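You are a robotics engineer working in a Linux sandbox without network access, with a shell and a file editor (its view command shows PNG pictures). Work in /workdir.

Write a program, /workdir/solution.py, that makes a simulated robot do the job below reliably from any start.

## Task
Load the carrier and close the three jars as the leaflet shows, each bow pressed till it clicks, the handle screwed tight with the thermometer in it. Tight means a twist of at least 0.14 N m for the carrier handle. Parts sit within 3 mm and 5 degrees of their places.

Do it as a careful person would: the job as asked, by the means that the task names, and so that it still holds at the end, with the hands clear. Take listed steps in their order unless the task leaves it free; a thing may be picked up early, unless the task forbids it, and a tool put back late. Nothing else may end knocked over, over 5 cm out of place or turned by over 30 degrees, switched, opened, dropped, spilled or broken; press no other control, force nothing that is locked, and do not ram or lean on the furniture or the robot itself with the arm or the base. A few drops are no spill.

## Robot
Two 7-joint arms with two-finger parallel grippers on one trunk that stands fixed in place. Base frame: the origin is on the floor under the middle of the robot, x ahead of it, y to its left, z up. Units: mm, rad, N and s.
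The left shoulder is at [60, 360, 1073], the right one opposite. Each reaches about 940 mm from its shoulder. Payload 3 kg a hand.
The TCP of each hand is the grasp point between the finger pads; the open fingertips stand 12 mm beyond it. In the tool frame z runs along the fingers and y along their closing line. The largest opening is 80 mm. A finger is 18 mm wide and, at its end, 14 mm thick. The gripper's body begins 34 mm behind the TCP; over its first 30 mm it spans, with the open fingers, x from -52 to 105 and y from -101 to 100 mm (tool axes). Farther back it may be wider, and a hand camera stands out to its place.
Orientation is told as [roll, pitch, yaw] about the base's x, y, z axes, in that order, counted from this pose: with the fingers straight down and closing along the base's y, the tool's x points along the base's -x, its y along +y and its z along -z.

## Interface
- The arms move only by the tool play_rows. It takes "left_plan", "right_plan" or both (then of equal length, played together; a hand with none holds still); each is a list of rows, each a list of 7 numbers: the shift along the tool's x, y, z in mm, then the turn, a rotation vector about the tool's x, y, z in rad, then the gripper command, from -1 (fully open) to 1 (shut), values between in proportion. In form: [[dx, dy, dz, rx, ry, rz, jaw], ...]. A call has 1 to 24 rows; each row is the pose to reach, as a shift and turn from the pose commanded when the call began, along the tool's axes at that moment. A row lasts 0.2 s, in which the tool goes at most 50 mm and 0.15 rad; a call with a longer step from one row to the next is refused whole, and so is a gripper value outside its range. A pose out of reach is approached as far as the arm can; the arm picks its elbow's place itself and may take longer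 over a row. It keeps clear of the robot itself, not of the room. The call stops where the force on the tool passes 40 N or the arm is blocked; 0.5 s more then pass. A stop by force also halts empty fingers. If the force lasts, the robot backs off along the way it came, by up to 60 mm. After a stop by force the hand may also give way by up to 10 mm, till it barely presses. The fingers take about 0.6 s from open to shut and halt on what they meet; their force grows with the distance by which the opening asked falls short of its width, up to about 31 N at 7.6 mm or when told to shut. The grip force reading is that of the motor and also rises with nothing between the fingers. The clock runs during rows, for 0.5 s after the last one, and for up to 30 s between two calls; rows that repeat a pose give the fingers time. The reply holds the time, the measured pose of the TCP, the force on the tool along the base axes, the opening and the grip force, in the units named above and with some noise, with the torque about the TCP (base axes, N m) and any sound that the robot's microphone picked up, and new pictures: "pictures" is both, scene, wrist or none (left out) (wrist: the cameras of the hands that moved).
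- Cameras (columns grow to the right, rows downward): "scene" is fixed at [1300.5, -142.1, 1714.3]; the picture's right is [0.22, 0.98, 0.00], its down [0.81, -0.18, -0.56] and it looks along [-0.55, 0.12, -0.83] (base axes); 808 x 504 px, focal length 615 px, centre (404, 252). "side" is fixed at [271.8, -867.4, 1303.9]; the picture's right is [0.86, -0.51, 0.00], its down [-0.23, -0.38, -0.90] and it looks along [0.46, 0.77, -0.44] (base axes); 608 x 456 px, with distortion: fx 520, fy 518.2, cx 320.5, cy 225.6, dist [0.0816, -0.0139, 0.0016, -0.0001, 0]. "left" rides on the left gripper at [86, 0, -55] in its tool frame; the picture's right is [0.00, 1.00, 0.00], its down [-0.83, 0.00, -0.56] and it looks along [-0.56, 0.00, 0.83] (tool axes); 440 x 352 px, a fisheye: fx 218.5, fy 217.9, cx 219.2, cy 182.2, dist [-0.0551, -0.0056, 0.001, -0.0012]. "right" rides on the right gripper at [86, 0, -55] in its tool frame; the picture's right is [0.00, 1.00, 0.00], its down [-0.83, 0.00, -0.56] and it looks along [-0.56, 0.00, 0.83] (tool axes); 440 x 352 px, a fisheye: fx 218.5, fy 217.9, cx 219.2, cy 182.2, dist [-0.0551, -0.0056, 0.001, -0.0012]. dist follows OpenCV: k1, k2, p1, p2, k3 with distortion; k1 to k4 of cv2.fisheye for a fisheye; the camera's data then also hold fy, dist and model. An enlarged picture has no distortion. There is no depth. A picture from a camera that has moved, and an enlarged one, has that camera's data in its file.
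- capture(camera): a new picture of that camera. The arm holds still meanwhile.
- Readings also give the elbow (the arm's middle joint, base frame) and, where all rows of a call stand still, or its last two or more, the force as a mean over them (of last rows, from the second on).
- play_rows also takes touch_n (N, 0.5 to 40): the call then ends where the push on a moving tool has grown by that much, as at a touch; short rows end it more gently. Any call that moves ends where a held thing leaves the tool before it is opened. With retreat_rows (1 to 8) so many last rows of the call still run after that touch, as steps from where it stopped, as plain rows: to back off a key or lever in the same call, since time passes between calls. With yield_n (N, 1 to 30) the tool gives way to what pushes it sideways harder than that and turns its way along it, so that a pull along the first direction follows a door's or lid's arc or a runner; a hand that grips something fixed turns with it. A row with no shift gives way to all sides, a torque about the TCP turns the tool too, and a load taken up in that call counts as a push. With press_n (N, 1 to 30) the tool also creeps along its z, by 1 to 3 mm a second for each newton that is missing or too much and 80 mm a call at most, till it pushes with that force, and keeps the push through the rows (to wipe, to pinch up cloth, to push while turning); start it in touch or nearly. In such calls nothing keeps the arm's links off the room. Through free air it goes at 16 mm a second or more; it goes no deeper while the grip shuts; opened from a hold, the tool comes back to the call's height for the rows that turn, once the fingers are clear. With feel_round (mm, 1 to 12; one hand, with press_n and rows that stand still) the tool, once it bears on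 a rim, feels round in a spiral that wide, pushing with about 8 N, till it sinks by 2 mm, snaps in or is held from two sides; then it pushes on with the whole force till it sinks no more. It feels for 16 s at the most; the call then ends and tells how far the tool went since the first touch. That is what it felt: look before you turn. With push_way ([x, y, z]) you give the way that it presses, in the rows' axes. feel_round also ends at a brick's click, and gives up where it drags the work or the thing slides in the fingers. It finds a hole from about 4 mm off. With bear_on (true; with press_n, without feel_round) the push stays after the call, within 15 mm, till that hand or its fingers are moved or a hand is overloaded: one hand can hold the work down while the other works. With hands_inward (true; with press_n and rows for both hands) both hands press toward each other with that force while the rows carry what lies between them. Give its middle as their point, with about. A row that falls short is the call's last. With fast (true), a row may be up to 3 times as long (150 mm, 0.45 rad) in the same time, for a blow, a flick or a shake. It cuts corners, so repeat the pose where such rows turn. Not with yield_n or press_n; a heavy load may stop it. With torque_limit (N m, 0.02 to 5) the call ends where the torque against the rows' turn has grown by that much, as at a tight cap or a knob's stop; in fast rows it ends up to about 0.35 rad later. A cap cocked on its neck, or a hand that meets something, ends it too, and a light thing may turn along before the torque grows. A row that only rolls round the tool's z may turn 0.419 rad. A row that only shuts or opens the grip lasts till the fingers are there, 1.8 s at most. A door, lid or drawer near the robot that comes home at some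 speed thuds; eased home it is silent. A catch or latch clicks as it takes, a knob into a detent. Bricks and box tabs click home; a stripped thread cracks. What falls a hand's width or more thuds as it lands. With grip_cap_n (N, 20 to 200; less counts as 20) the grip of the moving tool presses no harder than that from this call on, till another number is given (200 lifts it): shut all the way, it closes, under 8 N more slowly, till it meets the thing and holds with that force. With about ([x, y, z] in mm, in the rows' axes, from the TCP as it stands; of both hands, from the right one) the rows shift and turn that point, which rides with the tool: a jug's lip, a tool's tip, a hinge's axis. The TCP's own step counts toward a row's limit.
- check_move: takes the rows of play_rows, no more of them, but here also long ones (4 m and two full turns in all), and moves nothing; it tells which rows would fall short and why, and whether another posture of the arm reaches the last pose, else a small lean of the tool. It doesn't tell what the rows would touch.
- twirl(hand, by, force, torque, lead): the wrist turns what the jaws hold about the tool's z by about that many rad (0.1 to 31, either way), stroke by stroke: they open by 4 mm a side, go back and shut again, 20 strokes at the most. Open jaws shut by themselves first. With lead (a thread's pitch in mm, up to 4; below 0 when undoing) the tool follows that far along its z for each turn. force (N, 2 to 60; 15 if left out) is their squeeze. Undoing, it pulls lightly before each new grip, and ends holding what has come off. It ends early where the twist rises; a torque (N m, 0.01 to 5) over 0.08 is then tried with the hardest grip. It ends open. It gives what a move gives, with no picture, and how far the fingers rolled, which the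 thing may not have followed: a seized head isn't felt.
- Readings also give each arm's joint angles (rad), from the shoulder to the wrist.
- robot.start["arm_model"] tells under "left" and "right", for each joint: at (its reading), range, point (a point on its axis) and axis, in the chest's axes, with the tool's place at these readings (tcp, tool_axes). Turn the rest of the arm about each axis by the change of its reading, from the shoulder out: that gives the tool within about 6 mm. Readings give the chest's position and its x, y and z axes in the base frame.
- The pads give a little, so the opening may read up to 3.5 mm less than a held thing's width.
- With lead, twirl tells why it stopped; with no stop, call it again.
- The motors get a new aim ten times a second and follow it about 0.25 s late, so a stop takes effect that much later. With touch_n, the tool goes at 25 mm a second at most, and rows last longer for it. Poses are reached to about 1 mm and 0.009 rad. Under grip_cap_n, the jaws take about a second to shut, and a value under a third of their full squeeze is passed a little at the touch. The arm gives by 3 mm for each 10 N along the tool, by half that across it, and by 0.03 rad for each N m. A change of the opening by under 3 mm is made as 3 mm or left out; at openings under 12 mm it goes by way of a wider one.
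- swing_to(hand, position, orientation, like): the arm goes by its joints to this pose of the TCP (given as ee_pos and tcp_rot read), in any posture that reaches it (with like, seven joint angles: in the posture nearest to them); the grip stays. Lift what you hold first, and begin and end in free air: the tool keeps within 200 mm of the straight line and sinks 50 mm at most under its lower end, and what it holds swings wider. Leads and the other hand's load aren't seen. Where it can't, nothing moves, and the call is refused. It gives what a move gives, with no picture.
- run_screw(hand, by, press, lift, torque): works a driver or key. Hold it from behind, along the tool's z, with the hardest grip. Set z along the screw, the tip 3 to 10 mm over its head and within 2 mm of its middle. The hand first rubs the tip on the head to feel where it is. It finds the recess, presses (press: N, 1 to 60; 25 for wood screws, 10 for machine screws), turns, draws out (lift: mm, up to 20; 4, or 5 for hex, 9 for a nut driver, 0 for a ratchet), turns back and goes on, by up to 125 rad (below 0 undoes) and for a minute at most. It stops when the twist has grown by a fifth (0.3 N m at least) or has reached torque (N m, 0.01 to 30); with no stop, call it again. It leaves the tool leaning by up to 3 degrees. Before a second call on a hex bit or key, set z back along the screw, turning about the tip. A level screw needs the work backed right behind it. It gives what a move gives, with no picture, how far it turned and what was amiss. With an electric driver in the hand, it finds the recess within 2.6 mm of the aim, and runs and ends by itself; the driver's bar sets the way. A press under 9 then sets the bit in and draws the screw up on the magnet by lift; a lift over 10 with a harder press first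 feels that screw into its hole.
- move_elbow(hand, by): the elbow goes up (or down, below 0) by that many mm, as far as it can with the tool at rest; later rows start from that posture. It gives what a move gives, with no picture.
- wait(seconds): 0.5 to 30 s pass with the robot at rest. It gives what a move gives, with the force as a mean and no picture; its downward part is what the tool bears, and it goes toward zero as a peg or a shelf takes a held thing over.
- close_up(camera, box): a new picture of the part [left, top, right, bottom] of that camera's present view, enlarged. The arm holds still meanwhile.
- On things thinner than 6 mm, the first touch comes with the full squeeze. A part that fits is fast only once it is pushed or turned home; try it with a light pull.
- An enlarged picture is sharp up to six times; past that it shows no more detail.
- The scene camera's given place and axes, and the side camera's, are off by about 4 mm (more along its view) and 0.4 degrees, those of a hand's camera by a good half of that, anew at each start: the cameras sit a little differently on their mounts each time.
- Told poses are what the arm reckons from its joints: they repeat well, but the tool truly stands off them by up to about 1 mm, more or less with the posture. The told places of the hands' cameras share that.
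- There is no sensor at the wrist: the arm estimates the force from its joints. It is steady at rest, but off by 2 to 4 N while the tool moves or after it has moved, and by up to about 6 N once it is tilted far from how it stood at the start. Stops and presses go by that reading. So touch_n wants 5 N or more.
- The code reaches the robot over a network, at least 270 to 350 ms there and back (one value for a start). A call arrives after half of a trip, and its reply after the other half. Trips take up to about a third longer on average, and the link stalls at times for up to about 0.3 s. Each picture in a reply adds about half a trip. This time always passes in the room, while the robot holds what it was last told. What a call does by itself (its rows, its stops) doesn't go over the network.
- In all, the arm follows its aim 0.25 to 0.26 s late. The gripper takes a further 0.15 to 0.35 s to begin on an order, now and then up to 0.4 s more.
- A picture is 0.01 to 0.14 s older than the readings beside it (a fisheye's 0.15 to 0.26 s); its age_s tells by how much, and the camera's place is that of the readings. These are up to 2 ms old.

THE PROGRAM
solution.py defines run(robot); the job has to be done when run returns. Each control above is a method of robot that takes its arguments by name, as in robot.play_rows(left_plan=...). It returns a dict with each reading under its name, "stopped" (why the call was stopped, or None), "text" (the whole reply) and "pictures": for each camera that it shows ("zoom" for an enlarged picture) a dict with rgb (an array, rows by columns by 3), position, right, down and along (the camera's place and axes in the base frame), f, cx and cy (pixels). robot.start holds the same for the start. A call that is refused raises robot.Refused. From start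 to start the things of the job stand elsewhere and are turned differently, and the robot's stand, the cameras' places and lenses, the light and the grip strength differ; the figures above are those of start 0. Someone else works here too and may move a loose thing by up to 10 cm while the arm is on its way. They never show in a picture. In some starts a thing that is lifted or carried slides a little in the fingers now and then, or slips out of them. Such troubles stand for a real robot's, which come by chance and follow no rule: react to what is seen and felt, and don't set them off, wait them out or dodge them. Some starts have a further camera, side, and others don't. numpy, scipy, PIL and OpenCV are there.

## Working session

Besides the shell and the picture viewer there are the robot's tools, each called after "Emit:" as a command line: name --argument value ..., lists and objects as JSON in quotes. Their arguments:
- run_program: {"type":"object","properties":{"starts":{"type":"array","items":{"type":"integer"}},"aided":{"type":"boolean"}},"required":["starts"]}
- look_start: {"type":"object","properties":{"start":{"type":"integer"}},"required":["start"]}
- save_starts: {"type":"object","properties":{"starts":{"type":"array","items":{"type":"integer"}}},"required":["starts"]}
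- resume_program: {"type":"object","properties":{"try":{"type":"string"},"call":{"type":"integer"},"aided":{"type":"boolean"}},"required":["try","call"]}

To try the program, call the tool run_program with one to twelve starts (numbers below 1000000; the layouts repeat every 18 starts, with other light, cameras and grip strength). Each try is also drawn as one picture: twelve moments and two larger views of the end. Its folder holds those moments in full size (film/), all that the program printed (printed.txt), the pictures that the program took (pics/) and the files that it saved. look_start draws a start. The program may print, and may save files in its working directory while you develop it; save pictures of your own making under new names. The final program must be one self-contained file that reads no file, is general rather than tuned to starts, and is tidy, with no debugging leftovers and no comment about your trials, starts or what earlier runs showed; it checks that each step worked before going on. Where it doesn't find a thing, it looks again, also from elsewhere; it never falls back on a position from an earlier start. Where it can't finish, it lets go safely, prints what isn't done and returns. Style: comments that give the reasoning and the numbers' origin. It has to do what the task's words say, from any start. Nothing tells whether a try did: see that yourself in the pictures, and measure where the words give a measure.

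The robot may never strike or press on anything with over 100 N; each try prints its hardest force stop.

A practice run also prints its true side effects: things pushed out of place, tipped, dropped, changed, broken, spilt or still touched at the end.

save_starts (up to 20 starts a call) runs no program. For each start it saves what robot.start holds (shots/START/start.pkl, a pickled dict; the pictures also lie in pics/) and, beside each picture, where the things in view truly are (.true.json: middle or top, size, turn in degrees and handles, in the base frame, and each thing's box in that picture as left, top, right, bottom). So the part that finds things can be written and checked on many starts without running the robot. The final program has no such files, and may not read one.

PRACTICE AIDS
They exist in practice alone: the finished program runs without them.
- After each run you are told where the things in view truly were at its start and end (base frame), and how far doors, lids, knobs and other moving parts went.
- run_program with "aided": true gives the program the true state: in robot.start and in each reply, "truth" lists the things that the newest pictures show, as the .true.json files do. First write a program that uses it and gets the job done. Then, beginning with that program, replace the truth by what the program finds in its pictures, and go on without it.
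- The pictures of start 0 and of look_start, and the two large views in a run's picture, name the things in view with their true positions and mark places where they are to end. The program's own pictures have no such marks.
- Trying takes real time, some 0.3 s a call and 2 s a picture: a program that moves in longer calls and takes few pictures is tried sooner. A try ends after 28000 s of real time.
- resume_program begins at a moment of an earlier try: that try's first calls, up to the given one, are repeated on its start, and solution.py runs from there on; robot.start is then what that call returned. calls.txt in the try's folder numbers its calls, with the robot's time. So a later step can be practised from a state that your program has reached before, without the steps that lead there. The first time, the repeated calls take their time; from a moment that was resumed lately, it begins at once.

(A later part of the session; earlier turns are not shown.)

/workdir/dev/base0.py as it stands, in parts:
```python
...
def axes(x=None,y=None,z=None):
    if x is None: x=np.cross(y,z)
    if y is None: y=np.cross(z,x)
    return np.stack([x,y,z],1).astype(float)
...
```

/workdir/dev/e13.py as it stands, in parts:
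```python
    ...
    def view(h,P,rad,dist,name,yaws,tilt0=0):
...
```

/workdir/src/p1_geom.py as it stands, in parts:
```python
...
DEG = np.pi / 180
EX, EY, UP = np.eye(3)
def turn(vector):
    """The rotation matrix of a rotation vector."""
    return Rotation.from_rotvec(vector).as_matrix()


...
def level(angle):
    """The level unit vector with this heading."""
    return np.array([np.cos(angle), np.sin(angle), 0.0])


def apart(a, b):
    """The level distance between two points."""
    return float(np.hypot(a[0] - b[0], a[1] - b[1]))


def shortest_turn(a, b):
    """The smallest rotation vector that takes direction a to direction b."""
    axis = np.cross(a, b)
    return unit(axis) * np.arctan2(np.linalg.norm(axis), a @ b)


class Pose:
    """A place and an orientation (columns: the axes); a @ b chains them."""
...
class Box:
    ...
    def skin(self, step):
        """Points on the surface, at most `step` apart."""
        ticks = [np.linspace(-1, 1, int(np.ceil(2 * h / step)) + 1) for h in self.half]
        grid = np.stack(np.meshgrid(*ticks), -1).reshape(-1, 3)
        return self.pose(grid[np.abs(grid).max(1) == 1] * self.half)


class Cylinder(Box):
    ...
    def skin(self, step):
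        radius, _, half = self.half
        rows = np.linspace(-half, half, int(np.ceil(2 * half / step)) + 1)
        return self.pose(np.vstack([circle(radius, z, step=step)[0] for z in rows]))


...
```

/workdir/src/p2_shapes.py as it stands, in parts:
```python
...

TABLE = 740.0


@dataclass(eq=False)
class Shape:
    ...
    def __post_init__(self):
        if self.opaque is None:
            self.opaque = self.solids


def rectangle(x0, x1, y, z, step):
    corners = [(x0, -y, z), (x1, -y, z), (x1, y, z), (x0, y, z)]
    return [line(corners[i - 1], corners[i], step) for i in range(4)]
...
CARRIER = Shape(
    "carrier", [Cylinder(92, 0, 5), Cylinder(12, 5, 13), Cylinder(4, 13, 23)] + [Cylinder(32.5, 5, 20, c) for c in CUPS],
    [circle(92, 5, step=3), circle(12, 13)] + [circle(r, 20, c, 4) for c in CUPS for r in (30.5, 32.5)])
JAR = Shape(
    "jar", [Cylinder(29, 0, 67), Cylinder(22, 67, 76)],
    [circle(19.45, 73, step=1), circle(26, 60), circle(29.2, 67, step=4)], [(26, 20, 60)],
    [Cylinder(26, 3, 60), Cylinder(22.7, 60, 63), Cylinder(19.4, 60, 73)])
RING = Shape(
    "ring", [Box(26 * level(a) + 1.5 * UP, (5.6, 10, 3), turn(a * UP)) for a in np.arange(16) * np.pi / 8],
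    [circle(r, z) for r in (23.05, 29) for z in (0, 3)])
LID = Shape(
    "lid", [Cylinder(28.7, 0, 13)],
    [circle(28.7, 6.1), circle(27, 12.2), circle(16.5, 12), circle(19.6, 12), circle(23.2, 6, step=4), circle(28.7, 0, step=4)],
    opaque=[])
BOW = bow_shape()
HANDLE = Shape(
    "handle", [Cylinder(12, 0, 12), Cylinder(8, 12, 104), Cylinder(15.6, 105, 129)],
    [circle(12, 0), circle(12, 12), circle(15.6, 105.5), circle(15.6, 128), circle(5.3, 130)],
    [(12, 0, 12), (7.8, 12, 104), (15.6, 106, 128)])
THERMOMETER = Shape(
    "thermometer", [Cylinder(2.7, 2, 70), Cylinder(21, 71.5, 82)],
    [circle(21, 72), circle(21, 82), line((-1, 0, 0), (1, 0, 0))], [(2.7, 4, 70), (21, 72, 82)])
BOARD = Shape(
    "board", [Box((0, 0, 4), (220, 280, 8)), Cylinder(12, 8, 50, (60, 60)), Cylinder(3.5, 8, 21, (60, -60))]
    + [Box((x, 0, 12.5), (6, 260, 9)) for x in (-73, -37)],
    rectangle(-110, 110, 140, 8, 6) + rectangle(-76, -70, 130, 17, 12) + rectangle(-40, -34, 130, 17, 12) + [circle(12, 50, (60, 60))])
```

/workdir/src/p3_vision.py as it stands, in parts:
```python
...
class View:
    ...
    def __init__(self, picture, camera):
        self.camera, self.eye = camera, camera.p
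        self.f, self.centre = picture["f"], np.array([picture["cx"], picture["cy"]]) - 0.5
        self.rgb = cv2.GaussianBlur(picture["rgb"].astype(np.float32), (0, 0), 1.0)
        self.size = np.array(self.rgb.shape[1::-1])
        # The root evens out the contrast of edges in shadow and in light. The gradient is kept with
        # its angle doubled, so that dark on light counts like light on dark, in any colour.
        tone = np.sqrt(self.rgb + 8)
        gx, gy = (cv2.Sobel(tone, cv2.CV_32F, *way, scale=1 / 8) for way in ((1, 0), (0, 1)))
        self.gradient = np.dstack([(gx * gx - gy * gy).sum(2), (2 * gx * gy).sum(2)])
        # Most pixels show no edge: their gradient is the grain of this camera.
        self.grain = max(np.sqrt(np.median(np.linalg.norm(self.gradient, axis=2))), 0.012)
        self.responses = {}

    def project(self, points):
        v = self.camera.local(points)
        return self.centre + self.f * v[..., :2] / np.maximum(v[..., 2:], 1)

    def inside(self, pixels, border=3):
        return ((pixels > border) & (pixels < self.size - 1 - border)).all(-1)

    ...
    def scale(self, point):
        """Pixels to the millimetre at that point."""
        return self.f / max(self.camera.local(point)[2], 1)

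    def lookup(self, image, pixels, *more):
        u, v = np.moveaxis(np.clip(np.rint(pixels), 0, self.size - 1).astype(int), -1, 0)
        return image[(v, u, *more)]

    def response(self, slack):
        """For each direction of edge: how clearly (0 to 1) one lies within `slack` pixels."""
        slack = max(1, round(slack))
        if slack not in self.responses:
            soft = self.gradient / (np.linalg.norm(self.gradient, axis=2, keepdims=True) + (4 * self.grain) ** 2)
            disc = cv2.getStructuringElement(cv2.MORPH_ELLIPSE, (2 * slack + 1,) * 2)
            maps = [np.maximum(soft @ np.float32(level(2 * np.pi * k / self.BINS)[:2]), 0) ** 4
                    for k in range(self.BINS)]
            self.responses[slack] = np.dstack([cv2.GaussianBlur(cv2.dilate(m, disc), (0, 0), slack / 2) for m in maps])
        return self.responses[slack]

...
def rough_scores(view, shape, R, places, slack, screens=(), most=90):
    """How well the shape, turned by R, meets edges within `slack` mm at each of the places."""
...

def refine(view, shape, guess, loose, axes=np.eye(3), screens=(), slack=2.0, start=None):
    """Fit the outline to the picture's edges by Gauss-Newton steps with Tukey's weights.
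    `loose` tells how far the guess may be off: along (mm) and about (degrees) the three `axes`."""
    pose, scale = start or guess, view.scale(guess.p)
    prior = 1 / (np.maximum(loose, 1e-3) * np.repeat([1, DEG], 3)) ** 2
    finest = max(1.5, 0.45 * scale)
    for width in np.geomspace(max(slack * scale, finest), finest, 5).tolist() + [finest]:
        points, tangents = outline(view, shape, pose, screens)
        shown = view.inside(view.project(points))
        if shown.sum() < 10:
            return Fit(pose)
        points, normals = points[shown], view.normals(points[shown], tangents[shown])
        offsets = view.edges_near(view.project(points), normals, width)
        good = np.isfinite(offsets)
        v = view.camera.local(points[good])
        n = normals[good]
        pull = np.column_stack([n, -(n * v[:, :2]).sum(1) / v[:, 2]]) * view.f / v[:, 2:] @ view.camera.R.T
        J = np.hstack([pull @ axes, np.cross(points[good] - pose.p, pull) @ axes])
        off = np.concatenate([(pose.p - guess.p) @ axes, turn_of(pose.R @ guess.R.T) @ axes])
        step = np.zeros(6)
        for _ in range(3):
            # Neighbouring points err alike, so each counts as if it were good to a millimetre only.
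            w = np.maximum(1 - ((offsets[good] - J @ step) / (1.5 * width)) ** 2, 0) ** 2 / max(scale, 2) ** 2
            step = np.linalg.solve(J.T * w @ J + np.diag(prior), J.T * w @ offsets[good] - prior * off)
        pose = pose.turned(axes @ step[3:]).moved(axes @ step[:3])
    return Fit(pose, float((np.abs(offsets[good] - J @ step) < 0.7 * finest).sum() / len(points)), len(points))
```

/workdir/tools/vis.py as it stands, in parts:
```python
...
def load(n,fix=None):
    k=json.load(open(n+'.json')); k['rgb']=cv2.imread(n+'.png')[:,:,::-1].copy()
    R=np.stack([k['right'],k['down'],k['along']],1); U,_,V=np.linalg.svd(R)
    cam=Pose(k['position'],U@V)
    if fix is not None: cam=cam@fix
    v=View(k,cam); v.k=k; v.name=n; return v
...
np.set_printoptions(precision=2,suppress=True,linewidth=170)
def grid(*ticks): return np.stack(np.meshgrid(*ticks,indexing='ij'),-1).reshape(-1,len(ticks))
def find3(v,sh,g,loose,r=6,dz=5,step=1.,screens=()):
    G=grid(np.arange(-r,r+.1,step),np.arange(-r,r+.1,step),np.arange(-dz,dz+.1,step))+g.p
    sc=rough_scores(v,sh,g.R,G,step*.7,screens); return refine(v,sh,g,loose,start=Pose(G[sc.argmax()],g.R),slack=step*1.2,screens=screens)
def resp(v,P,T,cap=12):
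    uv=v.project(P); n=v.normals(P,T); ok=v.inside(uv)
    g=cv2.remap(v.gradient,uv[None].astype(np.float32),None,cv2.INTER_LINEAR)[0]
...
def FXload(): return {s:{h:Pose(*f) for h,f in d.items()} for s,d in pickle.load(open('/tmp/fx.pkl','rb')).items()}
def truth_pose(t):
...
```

```bash
cd /workdir && python - <<'EOF'
s=open('src/p3_vision.py').read()
s=s.replace('''        self.responses = {}

''','''        self.responses, self.masks = {}, {}

''')
s=s.replace('''    def response(self, slack):''','''    def mask(self, colour):
        """Where the picture shows this colour. The table top, the greenest large area in view, is
        the reference, which takes out the camera's cast and exposure."""
        if not self.masks:
            log = np.log(self.rgb + 4)
            tint = np.dstack([log[..., 0] - log[..., 1], log[..., 2] - log[..., 1], log[..., 1]])
            greyness = 2 * tint[..., 0] + tint[..., 1]
            tint -= np.median(tint[greyness < np.percentile(greyness, 5) + 0.12], axis=0)
            for name, (low, high) in COLOURS.items():
                self.masks[name] = cv2.inRange(tint, low, high)
        return self.masks[colour]

    def response(self, slack):''')
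s=s.replace("def refine(view, shape, guess, loose, axes=np.eye(3), screens=(), slack=2.0, start=None):","def refine(view, shape, guess, loose, start, slack, screens=()):")
s=s.replace("along (mm) and about (degrees) the three `axes`.","along (mm) and about (degrees) its own three axes.")
s=s.replace("pose, scale = start or guess, view.scale(guess.p)","pose, axes, scale = start, guess.R, view.scale(guess.p)")
s+='''
def track(view, shape, guess, loose, screens=()):
    """Find the shape near the guess: first on grids that reach twice `loose` and get finer, which
    keeps the fit from locking on a neighbouring edge, then by refine."""
    lever = np.abs(np.vstack([points for points, _ in shape.edges]) - shape.middle).max() * DEG
    unit_mm = np.repeat([1, lever], 3)
    reach, best = 2 * np.array(loose, float) * unit_mm, guess
    while True:
        step = max(1.0, reach[:3].max() / 6, reach[3:].max() / 3.5)
        counts = (reach / step + 0.4).astype(int)
        ticks = [np.arange(-n, n + 1) * step / k for n, k in zip(counts, unit_mm)]
        shifts, tries = grid(*ticks[:3]) @ guess.R.T, []
        for angles in grid(*ticks[3:]):
            R = best.R @ turn(angles * DEG)
            places = best(shape.middle) - R @ shape.middle + shifts
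            scores = rough_scores(view, shape, R, places, 0.6 * step, screens)
            tries.append((scores.max(), Pose(places[scores.argmax()], R)))
        best = max(tries, key=lambda t: t[0])[1]
        if step == 1.0:
            return refine(view, shape, guess, loose, best, 1.2, screens)
        reach = np.minimum(reach, [1.7 * step] * 3 + [step] * 3)


def search(view, shape):
    """All fits of the shape, lying anywhere in a wide picture, whose colours are right."""
    lying = LYING[shape]
    step = lying.step
    near = np.ones((2 * round(step * 0.8) + 1,) * 2, np.uint8)
    masks = {colour: cv2.dilate(view.mask(colour), near) for colour, _ in lying.marks}

    def with_colour(pivots, colour, offset):
        pixels = view.project(pivots + offset)
        return pivots[view.inside(pixels) & (view.lookup(masks[colour], pixels) > 0)]

    # The shape turns about its first mark. Flanks and slants depend on the line of sight, so the
    # places are tried in tiles of 120 mm.
    colour, pivot = lying.marks[0]
    pivots = with_colour(grid(np.arange(*WORK_X, step), np.arange(*WORK_Y, step), [TABLE + lying.height]), colour, 0)
    tiles = (pivots[:, :2] // 120) @ (1, 100)
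    tries = []
    for tile in np.unique(tiles):
        for R in lying.turns:
            some = pivots[tiles == tile]
            for colour, point in lying.marks[1:]:
                some = with_colour(some, colour, R @ np.subtract(point, pivot))
            if len(some):
                places = some - R @ pivot
                scores = rough_scores(view, shape, R, places, 0.7 * step)
                tries += [(scores[i], Pose(places[i], R)) for i in np.argsort(-scores)[:60] if scores[i] > 0.45]
    tried, fits = [], []
    for _, pose in sorted(tries, key=lambda t: -t[0]):
        if len(tried) < 10 and all(apart(pose(shape.middle), other) > 3 * step for other in tried):
            tried.append(pose(shape.middle))
            fits.append(refine(view, shape, pose, lying.loose, pose, step))
    return fits

'''
open('src/p3_vision.py','w').write(s)
s=open('src/p1_geom.py').read()
s=s.replace('''def shortest_turn''','''def grid(*ticks):
    """All combinations of the ticks, one to a row."""
    return np.stack(np.meshgrid(*ticks, indexing="ij"), -1).reshape(-1, len(ticks))


def shortest_turn''')
s=s.replace('''        ticks = [np.linspace(-1, 1, int(np.ceil(2 * h / step)) + 1) for h in self.half]
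        grid = np.stack(np.meshgrid(*ticks), -1).reshape(-1, 3)
        return self.pose(grid[np.abs(grid).max(1) == 1] * self.half)''','''        points = grid(*[np.linspace(-1, 1, int(np.ceil(2 * h / step)) + 1) for h in self.half])
        return self.pose(points[np.abs(points).max(1) == 1] * self.half)''')
open('src/p1_geom.py','w').write(s)
s=open('src/p2_shapes.py').read()
s=s.replace('''            self.opaque = self.solids
''','''            self.opaque = self.solids
        self.skin = np.vstack([solid.skin(6) for solid in self.solids])
        self.middle = (self.skin.min(0) + self.skin.max(0)) / 2
        self.radius = np.linalg.norm(self.skin - self.middle, axis=1).max()
''')
s=s.replace("TABLE = 740.0\n","TABLE = 740.0\nWORK_X, WORK_Y = (500, 1010), (-700, 700)       # the part of the table that the arms reach\n")
s+='''
# Colours as ranges of log(red / green), log(blue / green) and log(green), each less the table's.
# Wet fruit can glare white, so its range takes in steel.
COLOURS = {
    "table": ((-0.08, -0.08, -9), (0.05, 0.06, 9)),
    "fruit": ((0.14, -9, -0.9), (9, 0.2, 9)),
    "rubber": ((0.6, -9, -9), (9, 0.1, 9)),
    "glass": ((0.02, 0.02, 0.1), (0.3, 0.3, 9)),
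    "steel": ((0.04, -0.04, -9), (0.36, 0.3, 9)),
    "black": ((0.05, 0.03, -9), (0.4, 0.4, -0.12)),
    "wood": ((0.26, -0.35, -9), (0.6, -0.03, 9)),
}


@dataclass
class Lying:
    """How a loose part may lie, for the search."""
    marks: list         # (colour, point of the part)
    height: float       # of the first mark over the table
    turns: list
    loose: tuple        # how far a pose of the search may be off, as for refine
    step: float = 3.0


def round_turns(count, *rests, period=360):
    return [turn(UP * period * DEG * k / count) @ R for R in rests for k in range(count)]


def on_side(rise):
    """Lying with its y up and its top end raised by so many degrees."""
    return turn(EX * (90 - rise) * DEG)


def ring_of(colour, radius, z):
    return [(colour, radius * level(a) + z * UP) for a in np.arange(5) * 0.4 * np.pi]


LYING = {
    CARRIER: Lying([("steel", (0, 0, 5))] + ring_of("steel", 70, 5), 5, round_turns(24, np.eye(3), period=120), (5, 5, 3, 0, 0, 5)),
    BOARD: Lying([("wood", (0, 0, 8)), ("wood", (-95, 90, 8)), ("wood", (-95, -90, 8))], 8, round_turns(120, np.eye(3)),
                 (5, 5, 3, 0, 0, 3), 6.0),
    JAR: Lying([("fruit", (0, 0, 73))] + ring_of("fruit", 14, 73), 73, [np.eye(3)], (5, 5, 3, 0, 0, 0)),
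    RING: Lying(ring_of("rubber", 26, 3), 16, [np.eye(3)], (5, 5, 8, 0, 0, 0)),
    LID: Lying([("glass", (0, 0, 9))] + ring_of("glass", 22, 9), 9, [np.eye(3)], (5, 5, 3, 0, 0, 0)),
    BOW: Lying([("steel", p) for p in ((0, 6, 14.3), (30.8, 6, -18), (-30.8, 6, -18), (20, 6, 0.6), (-20, 6, 0.6))], 12,
               round_turns(60, on_side(0)), (5, 3, 5, 0, 5, 0)),
    HANDLE: Lying([("black", (0, 0, 117))] + [("steel", (0, 0, z)) for z in (90, 50, 8)], 19,
                  round_turns(120, on_side(2)), (5, 5, 5, 4, 4, 0)),
    THERMOMETER: Lying([("steel", (0, 0, z)) for z in (50, 77, 30, 8)], 19,
                       round_turns(72, on_side(0), on_side(15)), (5, 5, 5, 6, 6, 0)),
}
'''
open('src/p2_shapes.py','w').write(s)
s=open('tools/vis.py').read()
s=s.replace("return refine(v,sh,g,loose,start=Pose(G[sc.argmax()],g.R),slack=step*1.2,screens=screens)","return refine(v,sh,g,loose,Pose(G[sc.argmax()],g.R),step*1.2,screens)")
open('tools/vis.py','w').write(s)
EOF
cat > /tmp/t12.py <<'EOF'
exec(open('/workdir/tools/vis.py').read())
import time
FX=FXload()
for s in range(4):
    d=f'/workdir/runs/016_start{s}'; T=[truth_pose(t) for t in json.load(open(d+'/all.json'))]
    V=[load(f[:-4]) for f in sorted(glob.glob(d+'/sur_*.png'))]
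    for sh in LYING:
        t0=time.time(); tp={}; fp=[]
        for v in V:
            for F in search(v,sh):
                c=F.pose(sh.middle); e=[(np.linalg.norm(c-g(sh.middle))+(0 if sh in(CARRIER,JAR,LID,RING) else 30*np.linalg.norm(F.pose.R[:,2]-g.R[:,2])),i) for i,(q,g) in enumerate(T) if q is sh]
                if min(e)[0]<14: tp.setdefault(min(e)[1],[]).append((round(F.match,2),round(float(min(e)[0]))))
                else: fp.append((round(F.match,2),np.round(c[:2]).astype(int).tolist(),round(min(e)[0])))
        print(s,sh.name,'%.1fs'%(time.time()-t0),[max(x) for x in tp.values()],'FP',sorted(fp)[::-1][:3])
EOF
python /tmp/t12.py
```

```text
0 carrier 1.2s [(0.88, 3)] FP []
0 board 2.6s [(0.86, 5)] FP [(0.61, [723, -304], 30), (0.59, [748, -342], 36), (0.58, [770, -305], 17)]
0 jar 0.8s [(0.82, 2), (0.78, 2), (0.85, 2)] FP [(0.61, [775, 19], 89), (0.6, [842, -237], 354), (0.6, [773, -108], 213)]
0 ring 0.2s [(0.96, 3), (0.96, 4), (0.93, 4)] FP []
0 lid 0.3s [(0.71, 2), (0.65, 3), (0.75, 3)] FP [(0.47, [843, -47], 156), (0.47, [757, -98], 230), (0.41, [758, -100], 231)]
0 bow 9.4s [(0.76, 3), (0.66, 2), (0.66, 4)] FP [(0.39, [1011, -34], 413), (0.34, [1020, 57], 381), (0.33, [994, 36], 395)]
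0 handle 4.7s [(0.68, 7)] FP [(0.53, [883, -469], 68), (0.44, [1009, 39], 565), (0.41, [1002, 45], 573)]
0 thermometer 17.2s [(0.81, 9)] FP [(0.69, [762, -328], 19), (0.68, [767, -315], 77), (0.63, [981, 68], 509)]
1 carrier 1.2s [(0.91, 3)] FP []
1 board 2.0s [(0.81, 7)] FP [(0.52, [777, -220], 49), (0.5, [759, -225], 30), (0.49, [702, -240], 30)]
1 jar 0.6s [(0.84, 3), (0.76, 2), (0.7, 4)] FP [(0.85, [808, -157], 354), (0.8, [630, -197], 442), (0.61, [735, -176], 385)]
1 ring 0.1s [(0.95, 5), (0.96, 5), (0.96, 5)] FP [(0.7, [830, 204], 363)]
1 lid 0.3s [(0.61, 2), (0.62, 4), (0.64, 3)] FP [(0.48, [819, 73], 211), (0.48, [722, 45], 112), (0.45, [789, -23], 191)]
1 bow 10.3s [(0.68, 2), (0.61, 4), (0.75, 3)] FP [(0.33, [1023, 126], 398), (0.27, [882, -266], 574), (0.25, [685, 225], 48)]
1 handle 4.2s [(0.69, 5)] FP [(0.43, [1014, 2], 520), (0.33, [642, -337], 76), (0.3, [667, -329], 71)]
1 thermometer 18.6s [(0.65, 11)] FP [(0.74, [670, -340], 266), (0.65, [671, -135], 280), (0.63, [988, -132], 163)]
2 carrier 1.6s [(0.89, 3)] FP []
2 board 2.6s [(0.86, 2)] FP [(0.58, [664, -328], 52), (0.56, [760, -327], 44), (0.54, [718, -364], 36)]
2 jar 0.7s [(0.86, 3), (0.84, 3), (0.85, 4)] FP [(0.62, [628, -292], 158), (0.61, [703, -152], 115), (0.6, [734, -74], 142)]
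2 ring 0.2s [(0.97, 2), (0.95, 2), (0.95, 3)] FP [(0.76, [578, -136], 146)]
2 lid 0.2s [(0.73, 5), (0.79, 4), (0.73, 4)] FP [(0.5, [712, -54], 221), (0.49, [800, -104], 289), (0.42, [716, -54], 222)]
2 bow 11.6s [(0.7, 3), (0.68, 4), (0.74, 3)] FP [(0.42, [1008, -106], 459), (0.39, [1022, -112], 449), (0.39, [942, 62], 316)]
2 handle 6.2s [(0.66, 4)] FP [(0.56, [880, -432], 72), (0.56, [868, -413], 18), (0.4, [870, -415], 69)]
2 thermometer 21.3s [(0.74, 3)] FP [(0.67, [678, -441], 174), (0.65, [958, 66], 650), (0.64, [924, 65], 644)]
3 carrier 1.6s [(0.84, 7)] FP []
3 board 2.5s [(0.88, 1)] FP [(0.56, [718, -293], 35), (0.53, [765, -259], 47), (0.53, [746, -259], 29)]
3 jar 0.7s [(0.82, 7), (0.8, 2), (0.83, 8)] FP [(0.85, [633, -194], 216), (0.8, [815, -200], 318), (0.67, [713, -198], 250)]
3 ring 0.1s [(0.95, 1), (0.99, 1), (0.95, 1)] FP [(0.69, [832, 266], 473), (0.58, [570, -11], 198)]
3 lid 0.3s [(0.56, 6), (0.67, 6), (0.65, 8)] FP [(0.49, [778, -9], 230), (0.48, [778, 83], 201), (0.45, [776, -16], 232)]
3 bow 11.5s [(0.68, 2), (0.71, 5), (0.64, 3)] FP [(0.37, [854, -419], 679), (0.32, [983, -4], 352), (0.31, [1000, 70], 345)]
3 handle 4.7s [(0.72, 4)] FP [(0.53, [850, -396], 76), (0.52, [846, -398], 73), (0.47, [836, -376], 15)]
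3 thermometer 20.9s [(0.83, 8)] FP [(0.68, [651, -422], 17), (0.61, [678, -371], 103), (0.59, [656, -408], 25)]
```

```bash
cd /workdir && grep -ho "stop=[^|]*|\?.*" runs/0*/log.txt | grep -v "stop=None *$" | sed -e 's/[0-9][0-9.]*/N/g' | cut -c1-330 | sort | uniq -c | sort -rn | head -14; grep -n "grip(" dev/e[5-8].py | cut -c1-200 | head -14
```

```text
     63 stop=None stops so far: N, the hardest at N N
      3 stop=None left hand out of reach, approached as far as the arm can: row N (row N: joint N, N at its end (N is at the shoulder); short by N mm and N rad)
      3 stop=None left hand out of reach, approached as far as the arm can: row N (row N: joint N at its end (N is at the shoulder); short by N mm and N rad)
      2 stop=stopped in row N (right hand): the force on the tool passed its limit at N N (the readings are from after the stop); the commanded pose is now the measured one stops so far: N, the hardest at N N | stopped in row N (right hand): the force on the tool passed its limit at N N (the readings are from after the stop); the comman
      2 stop=stopped in row N (left hand): the force on the tool changed by as much as was asked; the commanded pose now lies on the row's line, as far along as the tool got stops so far: N, the hardest at N N | stopped in row N (left hand): the force on the tool changed by as much as was asked; the commanded pose now lies on the row's 
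      2 stop=stopped in row N (left hand): the force on the tool changed by as much as was asked; the commanded pose now lies on the row's line, as far along as the tool got stopped in row N (left hand): the force on the tool changed by as much as was asked; the commanded pose now lies on the row's line, as far along as the tool got
      2 stop=None fingers rolled: N | strokes: N
      1 stop=the twist at the wrist rose to the torque asked for fingers rolled: N | strokes: N | stopped: the twist at the wrist rose to the torque asked for
      1 stop=stopped in row N (right hand): the held thing left the tool; the commanded pose is now the measured one stops so far: N, the hardest at N N | stopped in row N (right hand): the held thing left the tool; the commanded pose is now the measured one
      1 stop=stopped in row N (right hand): the force on the tool passed its limit at N N (the readings are from after the stop) (hand on the other arm); the commanded pose is now the measured one stops so far: N, the hardest at N N | stopped in row N (right hand): the force on the tool passed its limit at N N (the readings are from aft
      1 stop=stopped in row N (left hand): the force on the tool passed its limit at N N (the readings are from after the stop); the commanded pose is now the measured one stops so far: N, the hardest at N N | stopped in row N (left hand): the force on the tool passed its limit at N N (the readings are from after the stop); the commande
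      1 stop=None the left tool went since the first touch: [-N, -N, -N]
      1 stop=None right hand out of reach, approached as far as the arm can: row N (row N: the arm is stretched; short by N mm and N rad)
      1 stop=None left hand out of reach, approached as far as the arm can: row N (row N: the arm is stretched; short by N mm and N rad)
dev/e5.py:9:        r=b.grip(L,78,2); log('E',np.round(b.pose(L)[0]-b.cmd(L)[0],2),r['left_tcp_rot'],r['left_joint angles'])
dev/e5.py:19:    b.go(L,G,R1,step=10); b.zoom(L,G,45,'b0'); b.grip(L,0,1); b.zoom(L,G,45,'b1')
dev/e5.py:27:    b.grip(R,0,1); b.grip(L,80,1); b.go(L,H-R1[:,2]*80,R1); b.zoom(R,T,45,'b6'); b.tr('bow',H,R)
dev/e6.py:7:    b.go(L,G,R1,step=10); b.zoom(L,G,45,'b0'); b.grip(L,0,1); b.zoom(L,G,45,'b1')
dev/e6.py:15:    b.grip(R,0,1); b.grip(L,80,1); b.go(L,H-R1[:,2]*80,R1); b.zoom(R,T,45,'b6'); b.tr('bow',H,R)
dev/e6.py:23:    b.grip(R,34,3); b.rel(R,[0,0,40]); b.zoom(R,J,45,'b8'); b.tr('bow',J,R)
dev/e7.py:7:    b.rel(R,[0,0,6]); b.grip(R,34,3); b.rel(R,[0,0,40]); b.zoom(R,J,45,'b8'); b.tr('bow',J,R);b.tr('lid',J,R)
dev/e8.py:5:    b.go(R,G+[0,0,80],R1,w=36); b.go(R,G,R1,step=15); b.zoom(R,G,70,'h0'); b.grip(R,0,1); b.rel(R,[0,0,150]); b.zoom(R,G+[0,0,150],70,'h1'); b.tr('handle',C,R)
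dev/e8.py:10:    b.go(L,T,R2,step=15); b.zoom(L,T,70,'h3'); b.grip(L,0,1); b.grip(R,50,3); b.go(R,H-R1[:,2]*80,R1); b.zoom(L,T+R2[:,2]*60,80,'h4'); b.tr('handle',H,L)
```

```bash
cd /workdir; ls; ls src dev tools; cat src/p1_geom.py
```

```text
dev
pics
runs
shots
solution.py
src
start0
tools
dev:
base0.py
e1.py
e10.py
e11.py
e12.py
e13.py
e2.py
e3.py
e4.py
e5.py
e6.py
e7.py
e8.py
e9.py

src:
p1_geom.py
p2_shapes.py
p3_vision.py

tools:
lay.py
lg.sh
mont.py
ov.py
vis.py
from dataclasses import dataclass, field

import cv2
import numpy as np
from scipy.spatial.transform import Rotation

# ---------------------------------------------------------------- geometry

DEG = np.pi / 180
EX, EY, UP = np.eye(3)


def turn(vector):
    """The rotation matrix of a rotation vector."""
    return Rotation.from_rotvec(vector).as_matrix()


def turn_of(matrix):
    """The rotation vector of a rotation matrix."""
    return Rotation.from_matrix(matrix).as_rotvec()


def unit(v):
    return v / np.maximum(np.linalg.norm(v, axis=-1, keepdims=True), 1e-9)


def wrap(angle, period=2 * np.pi):
    return (angle + period / 2) % period - period / 2


def heading(v):
    return np.arctan2(v[1], v[0])


def level(angle):
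    """The level unit vector with this heading."""
    return np.array([np.cos(angle), np.sin(angle), 0.0])


def apart(a, b):
    """The level distance between two points."""
    return float(np.hypot(a[0] - b[0], a[1] - b[1]))


def grid(*ticks):
    """All combinations of the ticks, one to a row."""
    return np.stack(np.meshgrid(*ticks, indexing="ij"), -1).reshape(-1, len(ticks))


def shortest_turn(a, b):
    """The smallest rotation vector that takes direction a to direction b."""
    axis = np.cross(a, b)
    return unit(axis) * np.arctan2(np.linalg.norm(axis), a @ b)


class Pose:
    """A place and an orientation (columns: the axes); a @ b chains them."""

    def __init__(self, p=(0, 0, 0), R=np.eye(3)):
        self.p, self.R = np.array(p, float), np.array(R, float)

    def __matmul__(self, other):
        return Pose(self.p + self.R @ other.p, self.R @ other.R)

    def __call__(self, points):
        return np.asarray(points, float) @ self.R.T + self.p

    def inv(self):
        return Pose(-self.R.T @ self.p, self.R.T)

    def local(self, points):
        return (np.asarray(points, float) - self.p) @ self.R

    def moved(self, shift):
        return Pose(self.p + shift, self.R)

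    def turned(self, vector):
        return Pose(self.p, turn(vector) @ self.R)


class Box:
    """A box by its middle, its size and its axes."""

    def __init__(self, middle, size, R=np.eye(3)):
        self.pose, self.half = Pose(middle, R), np.array(size, float) / 2

    def span(self, a, d, margin):
        """For rays a + t d in the solid's frame: the t at which each enters and leaves."""
        half = np.maximum(self.half + margin, 0.01)
        t0, t1 = (-half - a) / d, (half - a) / d
        return np.minimum(t0, t1).max(1), np.maximum(t0, t1).min(1)

    def skin(self, step):
        """Points on the surface, at most `step` apart."""
        points = grid(*[np.linspace(-1, 1, int(np.ceil(2 * h / step)) + 1) for h in self.half])
        return self.pose(points[np.abs(points).max(1) == 1] * self.half)


class Cylinder(Box):
    """A cylinder along z, from z0 to z1."""

    def __init__(self, radius, z0, z1, at=(0, 0)):
        super().__init__((at[0], at[1], (z0 + z1) / 2), (2 * radius, 2 * radius, z1 - z0))

    def span(self, a, d, margin):
        radius, _, half = np.maximum(self.half + margin, 0.01)
        dd, ad = (d[:, :2] ** 2).sum(1), (a[:, :2] * d[:, :2]).sum(1)
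        gap = ad ** 2 - dd * ((a[:, :2] ** 2).sum(1) - radius ** 2)
        root = np.sqrt(np.maximum(gap, 0))
        t0, t1 = (-half - a[:, 2]) / d[:, 2], (half - a[:, 2]) / d[:, 2]
        enter = np.maximum((-ad - root) / dd, np.minimum(t0, t1))
        return np.where(gap > 0, enter, np.inf), np.minimum((root - ad) / dd, np.maximum(t0, t1))

    def skin(self, step):
        radius, _, half = self.half
        rows = np.linspace(-half, half, int(np.ceil(2 * half / step)) + 1)
        return self.pose(np.vstack([circle(radius, z, step=step)[0] for z in rows]))


def blocked(points, ends, solids, margin=0.0):
    """Which straight ways from the points to the ends meet one of the (pose, solid) pairs,
    each grown by the margin. It serves for lines of sight and for the ways of the hand."""
    hit = np.zeros(len(points), bool)
    way = np.broadcast_to(ends - points, points.shape)
    for pose, solid in solids:
        frame = pose @ solid.pose
        d = way @ frame.R
        enter, leave = solid.span(frame.local(points), np.where(np.abs(d) < 1e-4, 1e-4, d), margin)
        hit |= np.maximum(enter, 0) < np.minimum(leave, 1)
    return hit


def circle(radius, z, at=(0, 0), step=2.0):
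    """Points and tangents along a circle about z."""
    a = np.linspace(0, 2 * np.pi, max(12, int(2 * np.pi * radius / step)), endpoint=False)
    c, s = np.cos(a), np.sin(a)
    return np.stack([at[0] + radius * c, at[1] + radius * s, z + 0 * a], 1), np.stack([-s, c, 0 * a], 1)


def line(a, b, step=2.0):
    """Points and tangents along a straight edge."""
    a, b = np.array(a, float), np.array(b, float)
    n = max(1, round(np.linalg.norm(b - a) / step))
    return a + (b - a) * (np.arange(n)[:, None] + 0.5) / n, np.tile(unit(b - a), (n, 1))
```

```bash
cd /workdir; cat src/p2_shapes.py
```

```text
# ---------------------------------------------------------------- the parts
# All sizes (mm) are measured in enlarged pictures. A part's frame is that of its place in the
# finished job: z points up and the origin is the point that it rests on.

TABLE = 740.0
WORK_X, WORK_Y = (500, 1010), (-700, 700)       # the part of the table that the arms reach


@dataclass(eq=False)
class Shape:
    name: str
    solids: list                                # what a hand must keep clear of
    edges: list                                 # what shows in a picture wherever it is seen from
    walls: list = field(default_factory=list)   # (radius, z0, z1) of round walls that show two flanks
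    opaque: list = None                         # what hides edges; the solids, unless it is glass or hollow

    def __post_init__(self):
        if self.opaque is None:
            self.opaque = self.solids
        self.skin = np.vstack([solid.skin(6) for solid in self.solids])
        self.middle = (self.skin.min(0) + self.skin.max(0)) / 2
        self.radius = np.linalg.norm(self.skin - self.middle, axis=1).max()


def rectangle(x0, x1, y, z, step):
    corners = [(x0, -y, z), (x1, -y, z), (x1, y, z), (x0, y, z)]
    return [line(corners[i - 1], corners[i], step) for i in range(4)]


def bow_shape():
    """A strip 12 wide and 1.2 thick: feet with hooks, legs, shoulders, and a hump in the middle."""
    half = [(31.33, -24.3), (29.56, -22.6), (30.78, -20.4), (30.74, -0.96), (28.35, 1.18),
            (11.06, 0), (7.58, 2.85), (7.57, 11.84), (5.15, 14.35)]
    path = np.array([(x, 0, z) for x, z in half] + [(-x, 0, z) for x, z in half[::-1]])
    solids, edges = [], []
    for a, b in zip(path, path[1:]):
        along = unit(b - a)
        out = np.cross(along, EY)
        solids.append(Box((a + b) / 2, (np.linalg.norm(b - a), 12, 1.2), np.column_stack([along, EY, out])))
        edges += [line(a + side + face, b + side + face, 1.5) for side in (-6 * EY, 6 * EY) for face in (-0.6 * out, 0.6 * out)]
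    return Shape("bow", solids, edges + [line(end - 6 * EY, end + 6 * EY, 1.5) for end in path[[0, -1]]])


CUPS = [56 * level(a * DEG) for a in (90, 210, 330)]
CARRIER = Shape(
    "carrier", [Cylinder(92, 0, 5), Cylinder(12, 5, 13), Cylinder(4, 13, 23)] + [Cylinder(32.5, 5, 20, c) for c in CUPS],
    [circle(92, 5, step=3), circle(12, 13)] + [circle(r, 20, c, 4) for c in CUPS for r in (30.5, 32.5)])
JAR = Shape(
    "jar", [Cylinder(29, 0, 67), Cylinder(22, 67, 76)],
    [circle(19.45, 73, step=1), circle(26, 60), circle(29.2, 67, step=4)], [(26, 20, 60)],
    [Cylinder(26, 3, 60), Cylinder(22.7, 60, 63), Cylinder(19.4, 60, 73)])
RING = Shape(
    "ring", [Box(26 * level(a) + 1.5 * UP, (5.6, 10, 3), turn(a * UP)) for a in np.arange(16) * np.pi / 8],
    [circle(r, z) for r in (23.05, 29) for z in (0, 3)])
LID = Shape(
    "lid", [Cylinder(28.7, 0, 13)],
    [circle(28.7, 6.1), circle(27, 12.2), circle(16.5, 12), circle(19.6, 12), circle(23.2, 6, step=4), circle(28.7, 0, step=4)],
    opaque=[])
BOW = bow_shape()
HANDLE = Shape(
    "handle", [Cylinder(12, 0, 12), Cylinder(8, 12, 104), Cylinder(15.6, 105, 129)],
    [circle(12, 0), circle(12, 12), circle(15.6, 105.5), circle(15.6, 128), circle(5.3, 130)],
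    [(12, 0, 12), (7.8, 12, 104), (15.6, 106, 128)])
THERMOMETER = Shape(
    "thermometer", [Cylinder(2.7, 2, 70), Cylinder(21, 71.5, 82)],
    [circle(21, 72), circle(21, 82), line((-1, 0, 0), (1, 0, 0))], [(2.7, 4, 70), (21, 72, 82)])
BOARD = Shape(
    "board", [Box((0, 0, 4), (220, 280, 8)), Cylinder(12, 8, 50, (60, 60)), Cylinder(3.5, 8, 21, (60, -60))]
    + [Box((x, 0, 12.5), (6, 260, 9)) for x in (-73, -37)],
    rectangle(-110, 110, 140, 8, 6) + rectangle(-76, -70, 130, 17, 12) + rectangle(-40, -34, 130, 17, 12) + [circle(12, 50, (60, 60))])

# Colours as ranges of log(red / green), log(blue / green) and log(green), each less the table's.
# Wet fruit can glare white, so its range takes in steel.
COLOURS = {
    "table": ((-0.08, -0.08, -9), (0.05, 0.06, 9)),
    "fruit": ((0.14, -9, -0.9), (9, 0.2, 9)),
    "rubber": ((0.6, -9, -9), (9, 0.1, 9)),
    "glass": ((0.02, 0.02, 0.1), (0.3, 0.3, 9)),
    "steel": ((0.04, -0.04, -9), (0.36, 0.3, 9)),
    "black": ((0.05, 0.03, -9), (0.4, 0.4, -0.12)),
    "wood": ((0.26, -0.35, -9), (0.6, -0.03, 9)),
}


@dataclass
class Lying:
    """How a loose part may lie, for the search."""
    marks: list         # (colour, point of the part)
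    height: float       # of the first mark over the table
    turns: list
    loose: tuple        # how far a pose of the search may be off, as for refine
    step: float = 3.0


def round_turns(count, *rests, period=360):
    return [turn(UP * period * DEG * k / count) @ R for R in rests for k in range(count)]


def on_side(rise):
    """Lying with its y up and its top end raised by so many degrees."""
    return turn(EX * (90 - rise) * DEG)


def ring_of(colour, radius, z):
    return [(colour, radius * level(a) + z * UP) for a in np.arange(5) * 0.4 * np.pi]


LYING = {
    CARRIER: Lying([("steel", (0, 0, 5))] + ring_of("steel", 70, 5), 5, round_turns(24, np.eye(3), period=120), (5, 5, 3, 0, 0, 5)),
    BOARD: Lying([("wood", (0, 0, 8)), ("wood", (-95, 90, 8)), ("wood", (-95, -90, 8))], 8, round_turns(120, np.eye(3)),
                 (5, 5, 3, 0, 0, 3), 6.0),
    JAR: Lying([("fruit", (0, 0, 73))] + ring_of("fruit", 14, 73), 73, [np.eye(3)], (5, 5, 3, 0, 0, 0)),
    RING: Lying(ring_of("rubber", 26, 3), 16, [np.eye(3)], (5, 5, 8, 0, 0, 0)),
    LID: Lying([("glass", (0, 0, 9))] + ring_of("glass", 22, 9), 9, [np.eye(3)], (5, 5, 3, 0, 0, 0)),
    BOW: Lying([("steel", p) for p in ((0, 6, 14.3), (30.8, 6, -18), (-30.8, 6, -18), (20, 6, 0.6), (-20, 6, 0.6))], 12,
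               round_turns(60, on_side(0)), (5, 3, 5, 0, 5, 0)),
    HANDLE: Lying([("black", (0, 0, 117))] + [("steel", (0, 0, z)) for z in (90, 50, 8)], 19,
                  round_turns(120, on_side(2)), (5, 5, 5, 4, 4, 0)),
    THERMOMETER: Lying([("steel", (0, 0, z)) for z in (50, 77, 30, 8)], 19,
                       round_turns(72, on_side(0), on_side(15)), (5, 5, 5, 6, 6, 0)),
}
```

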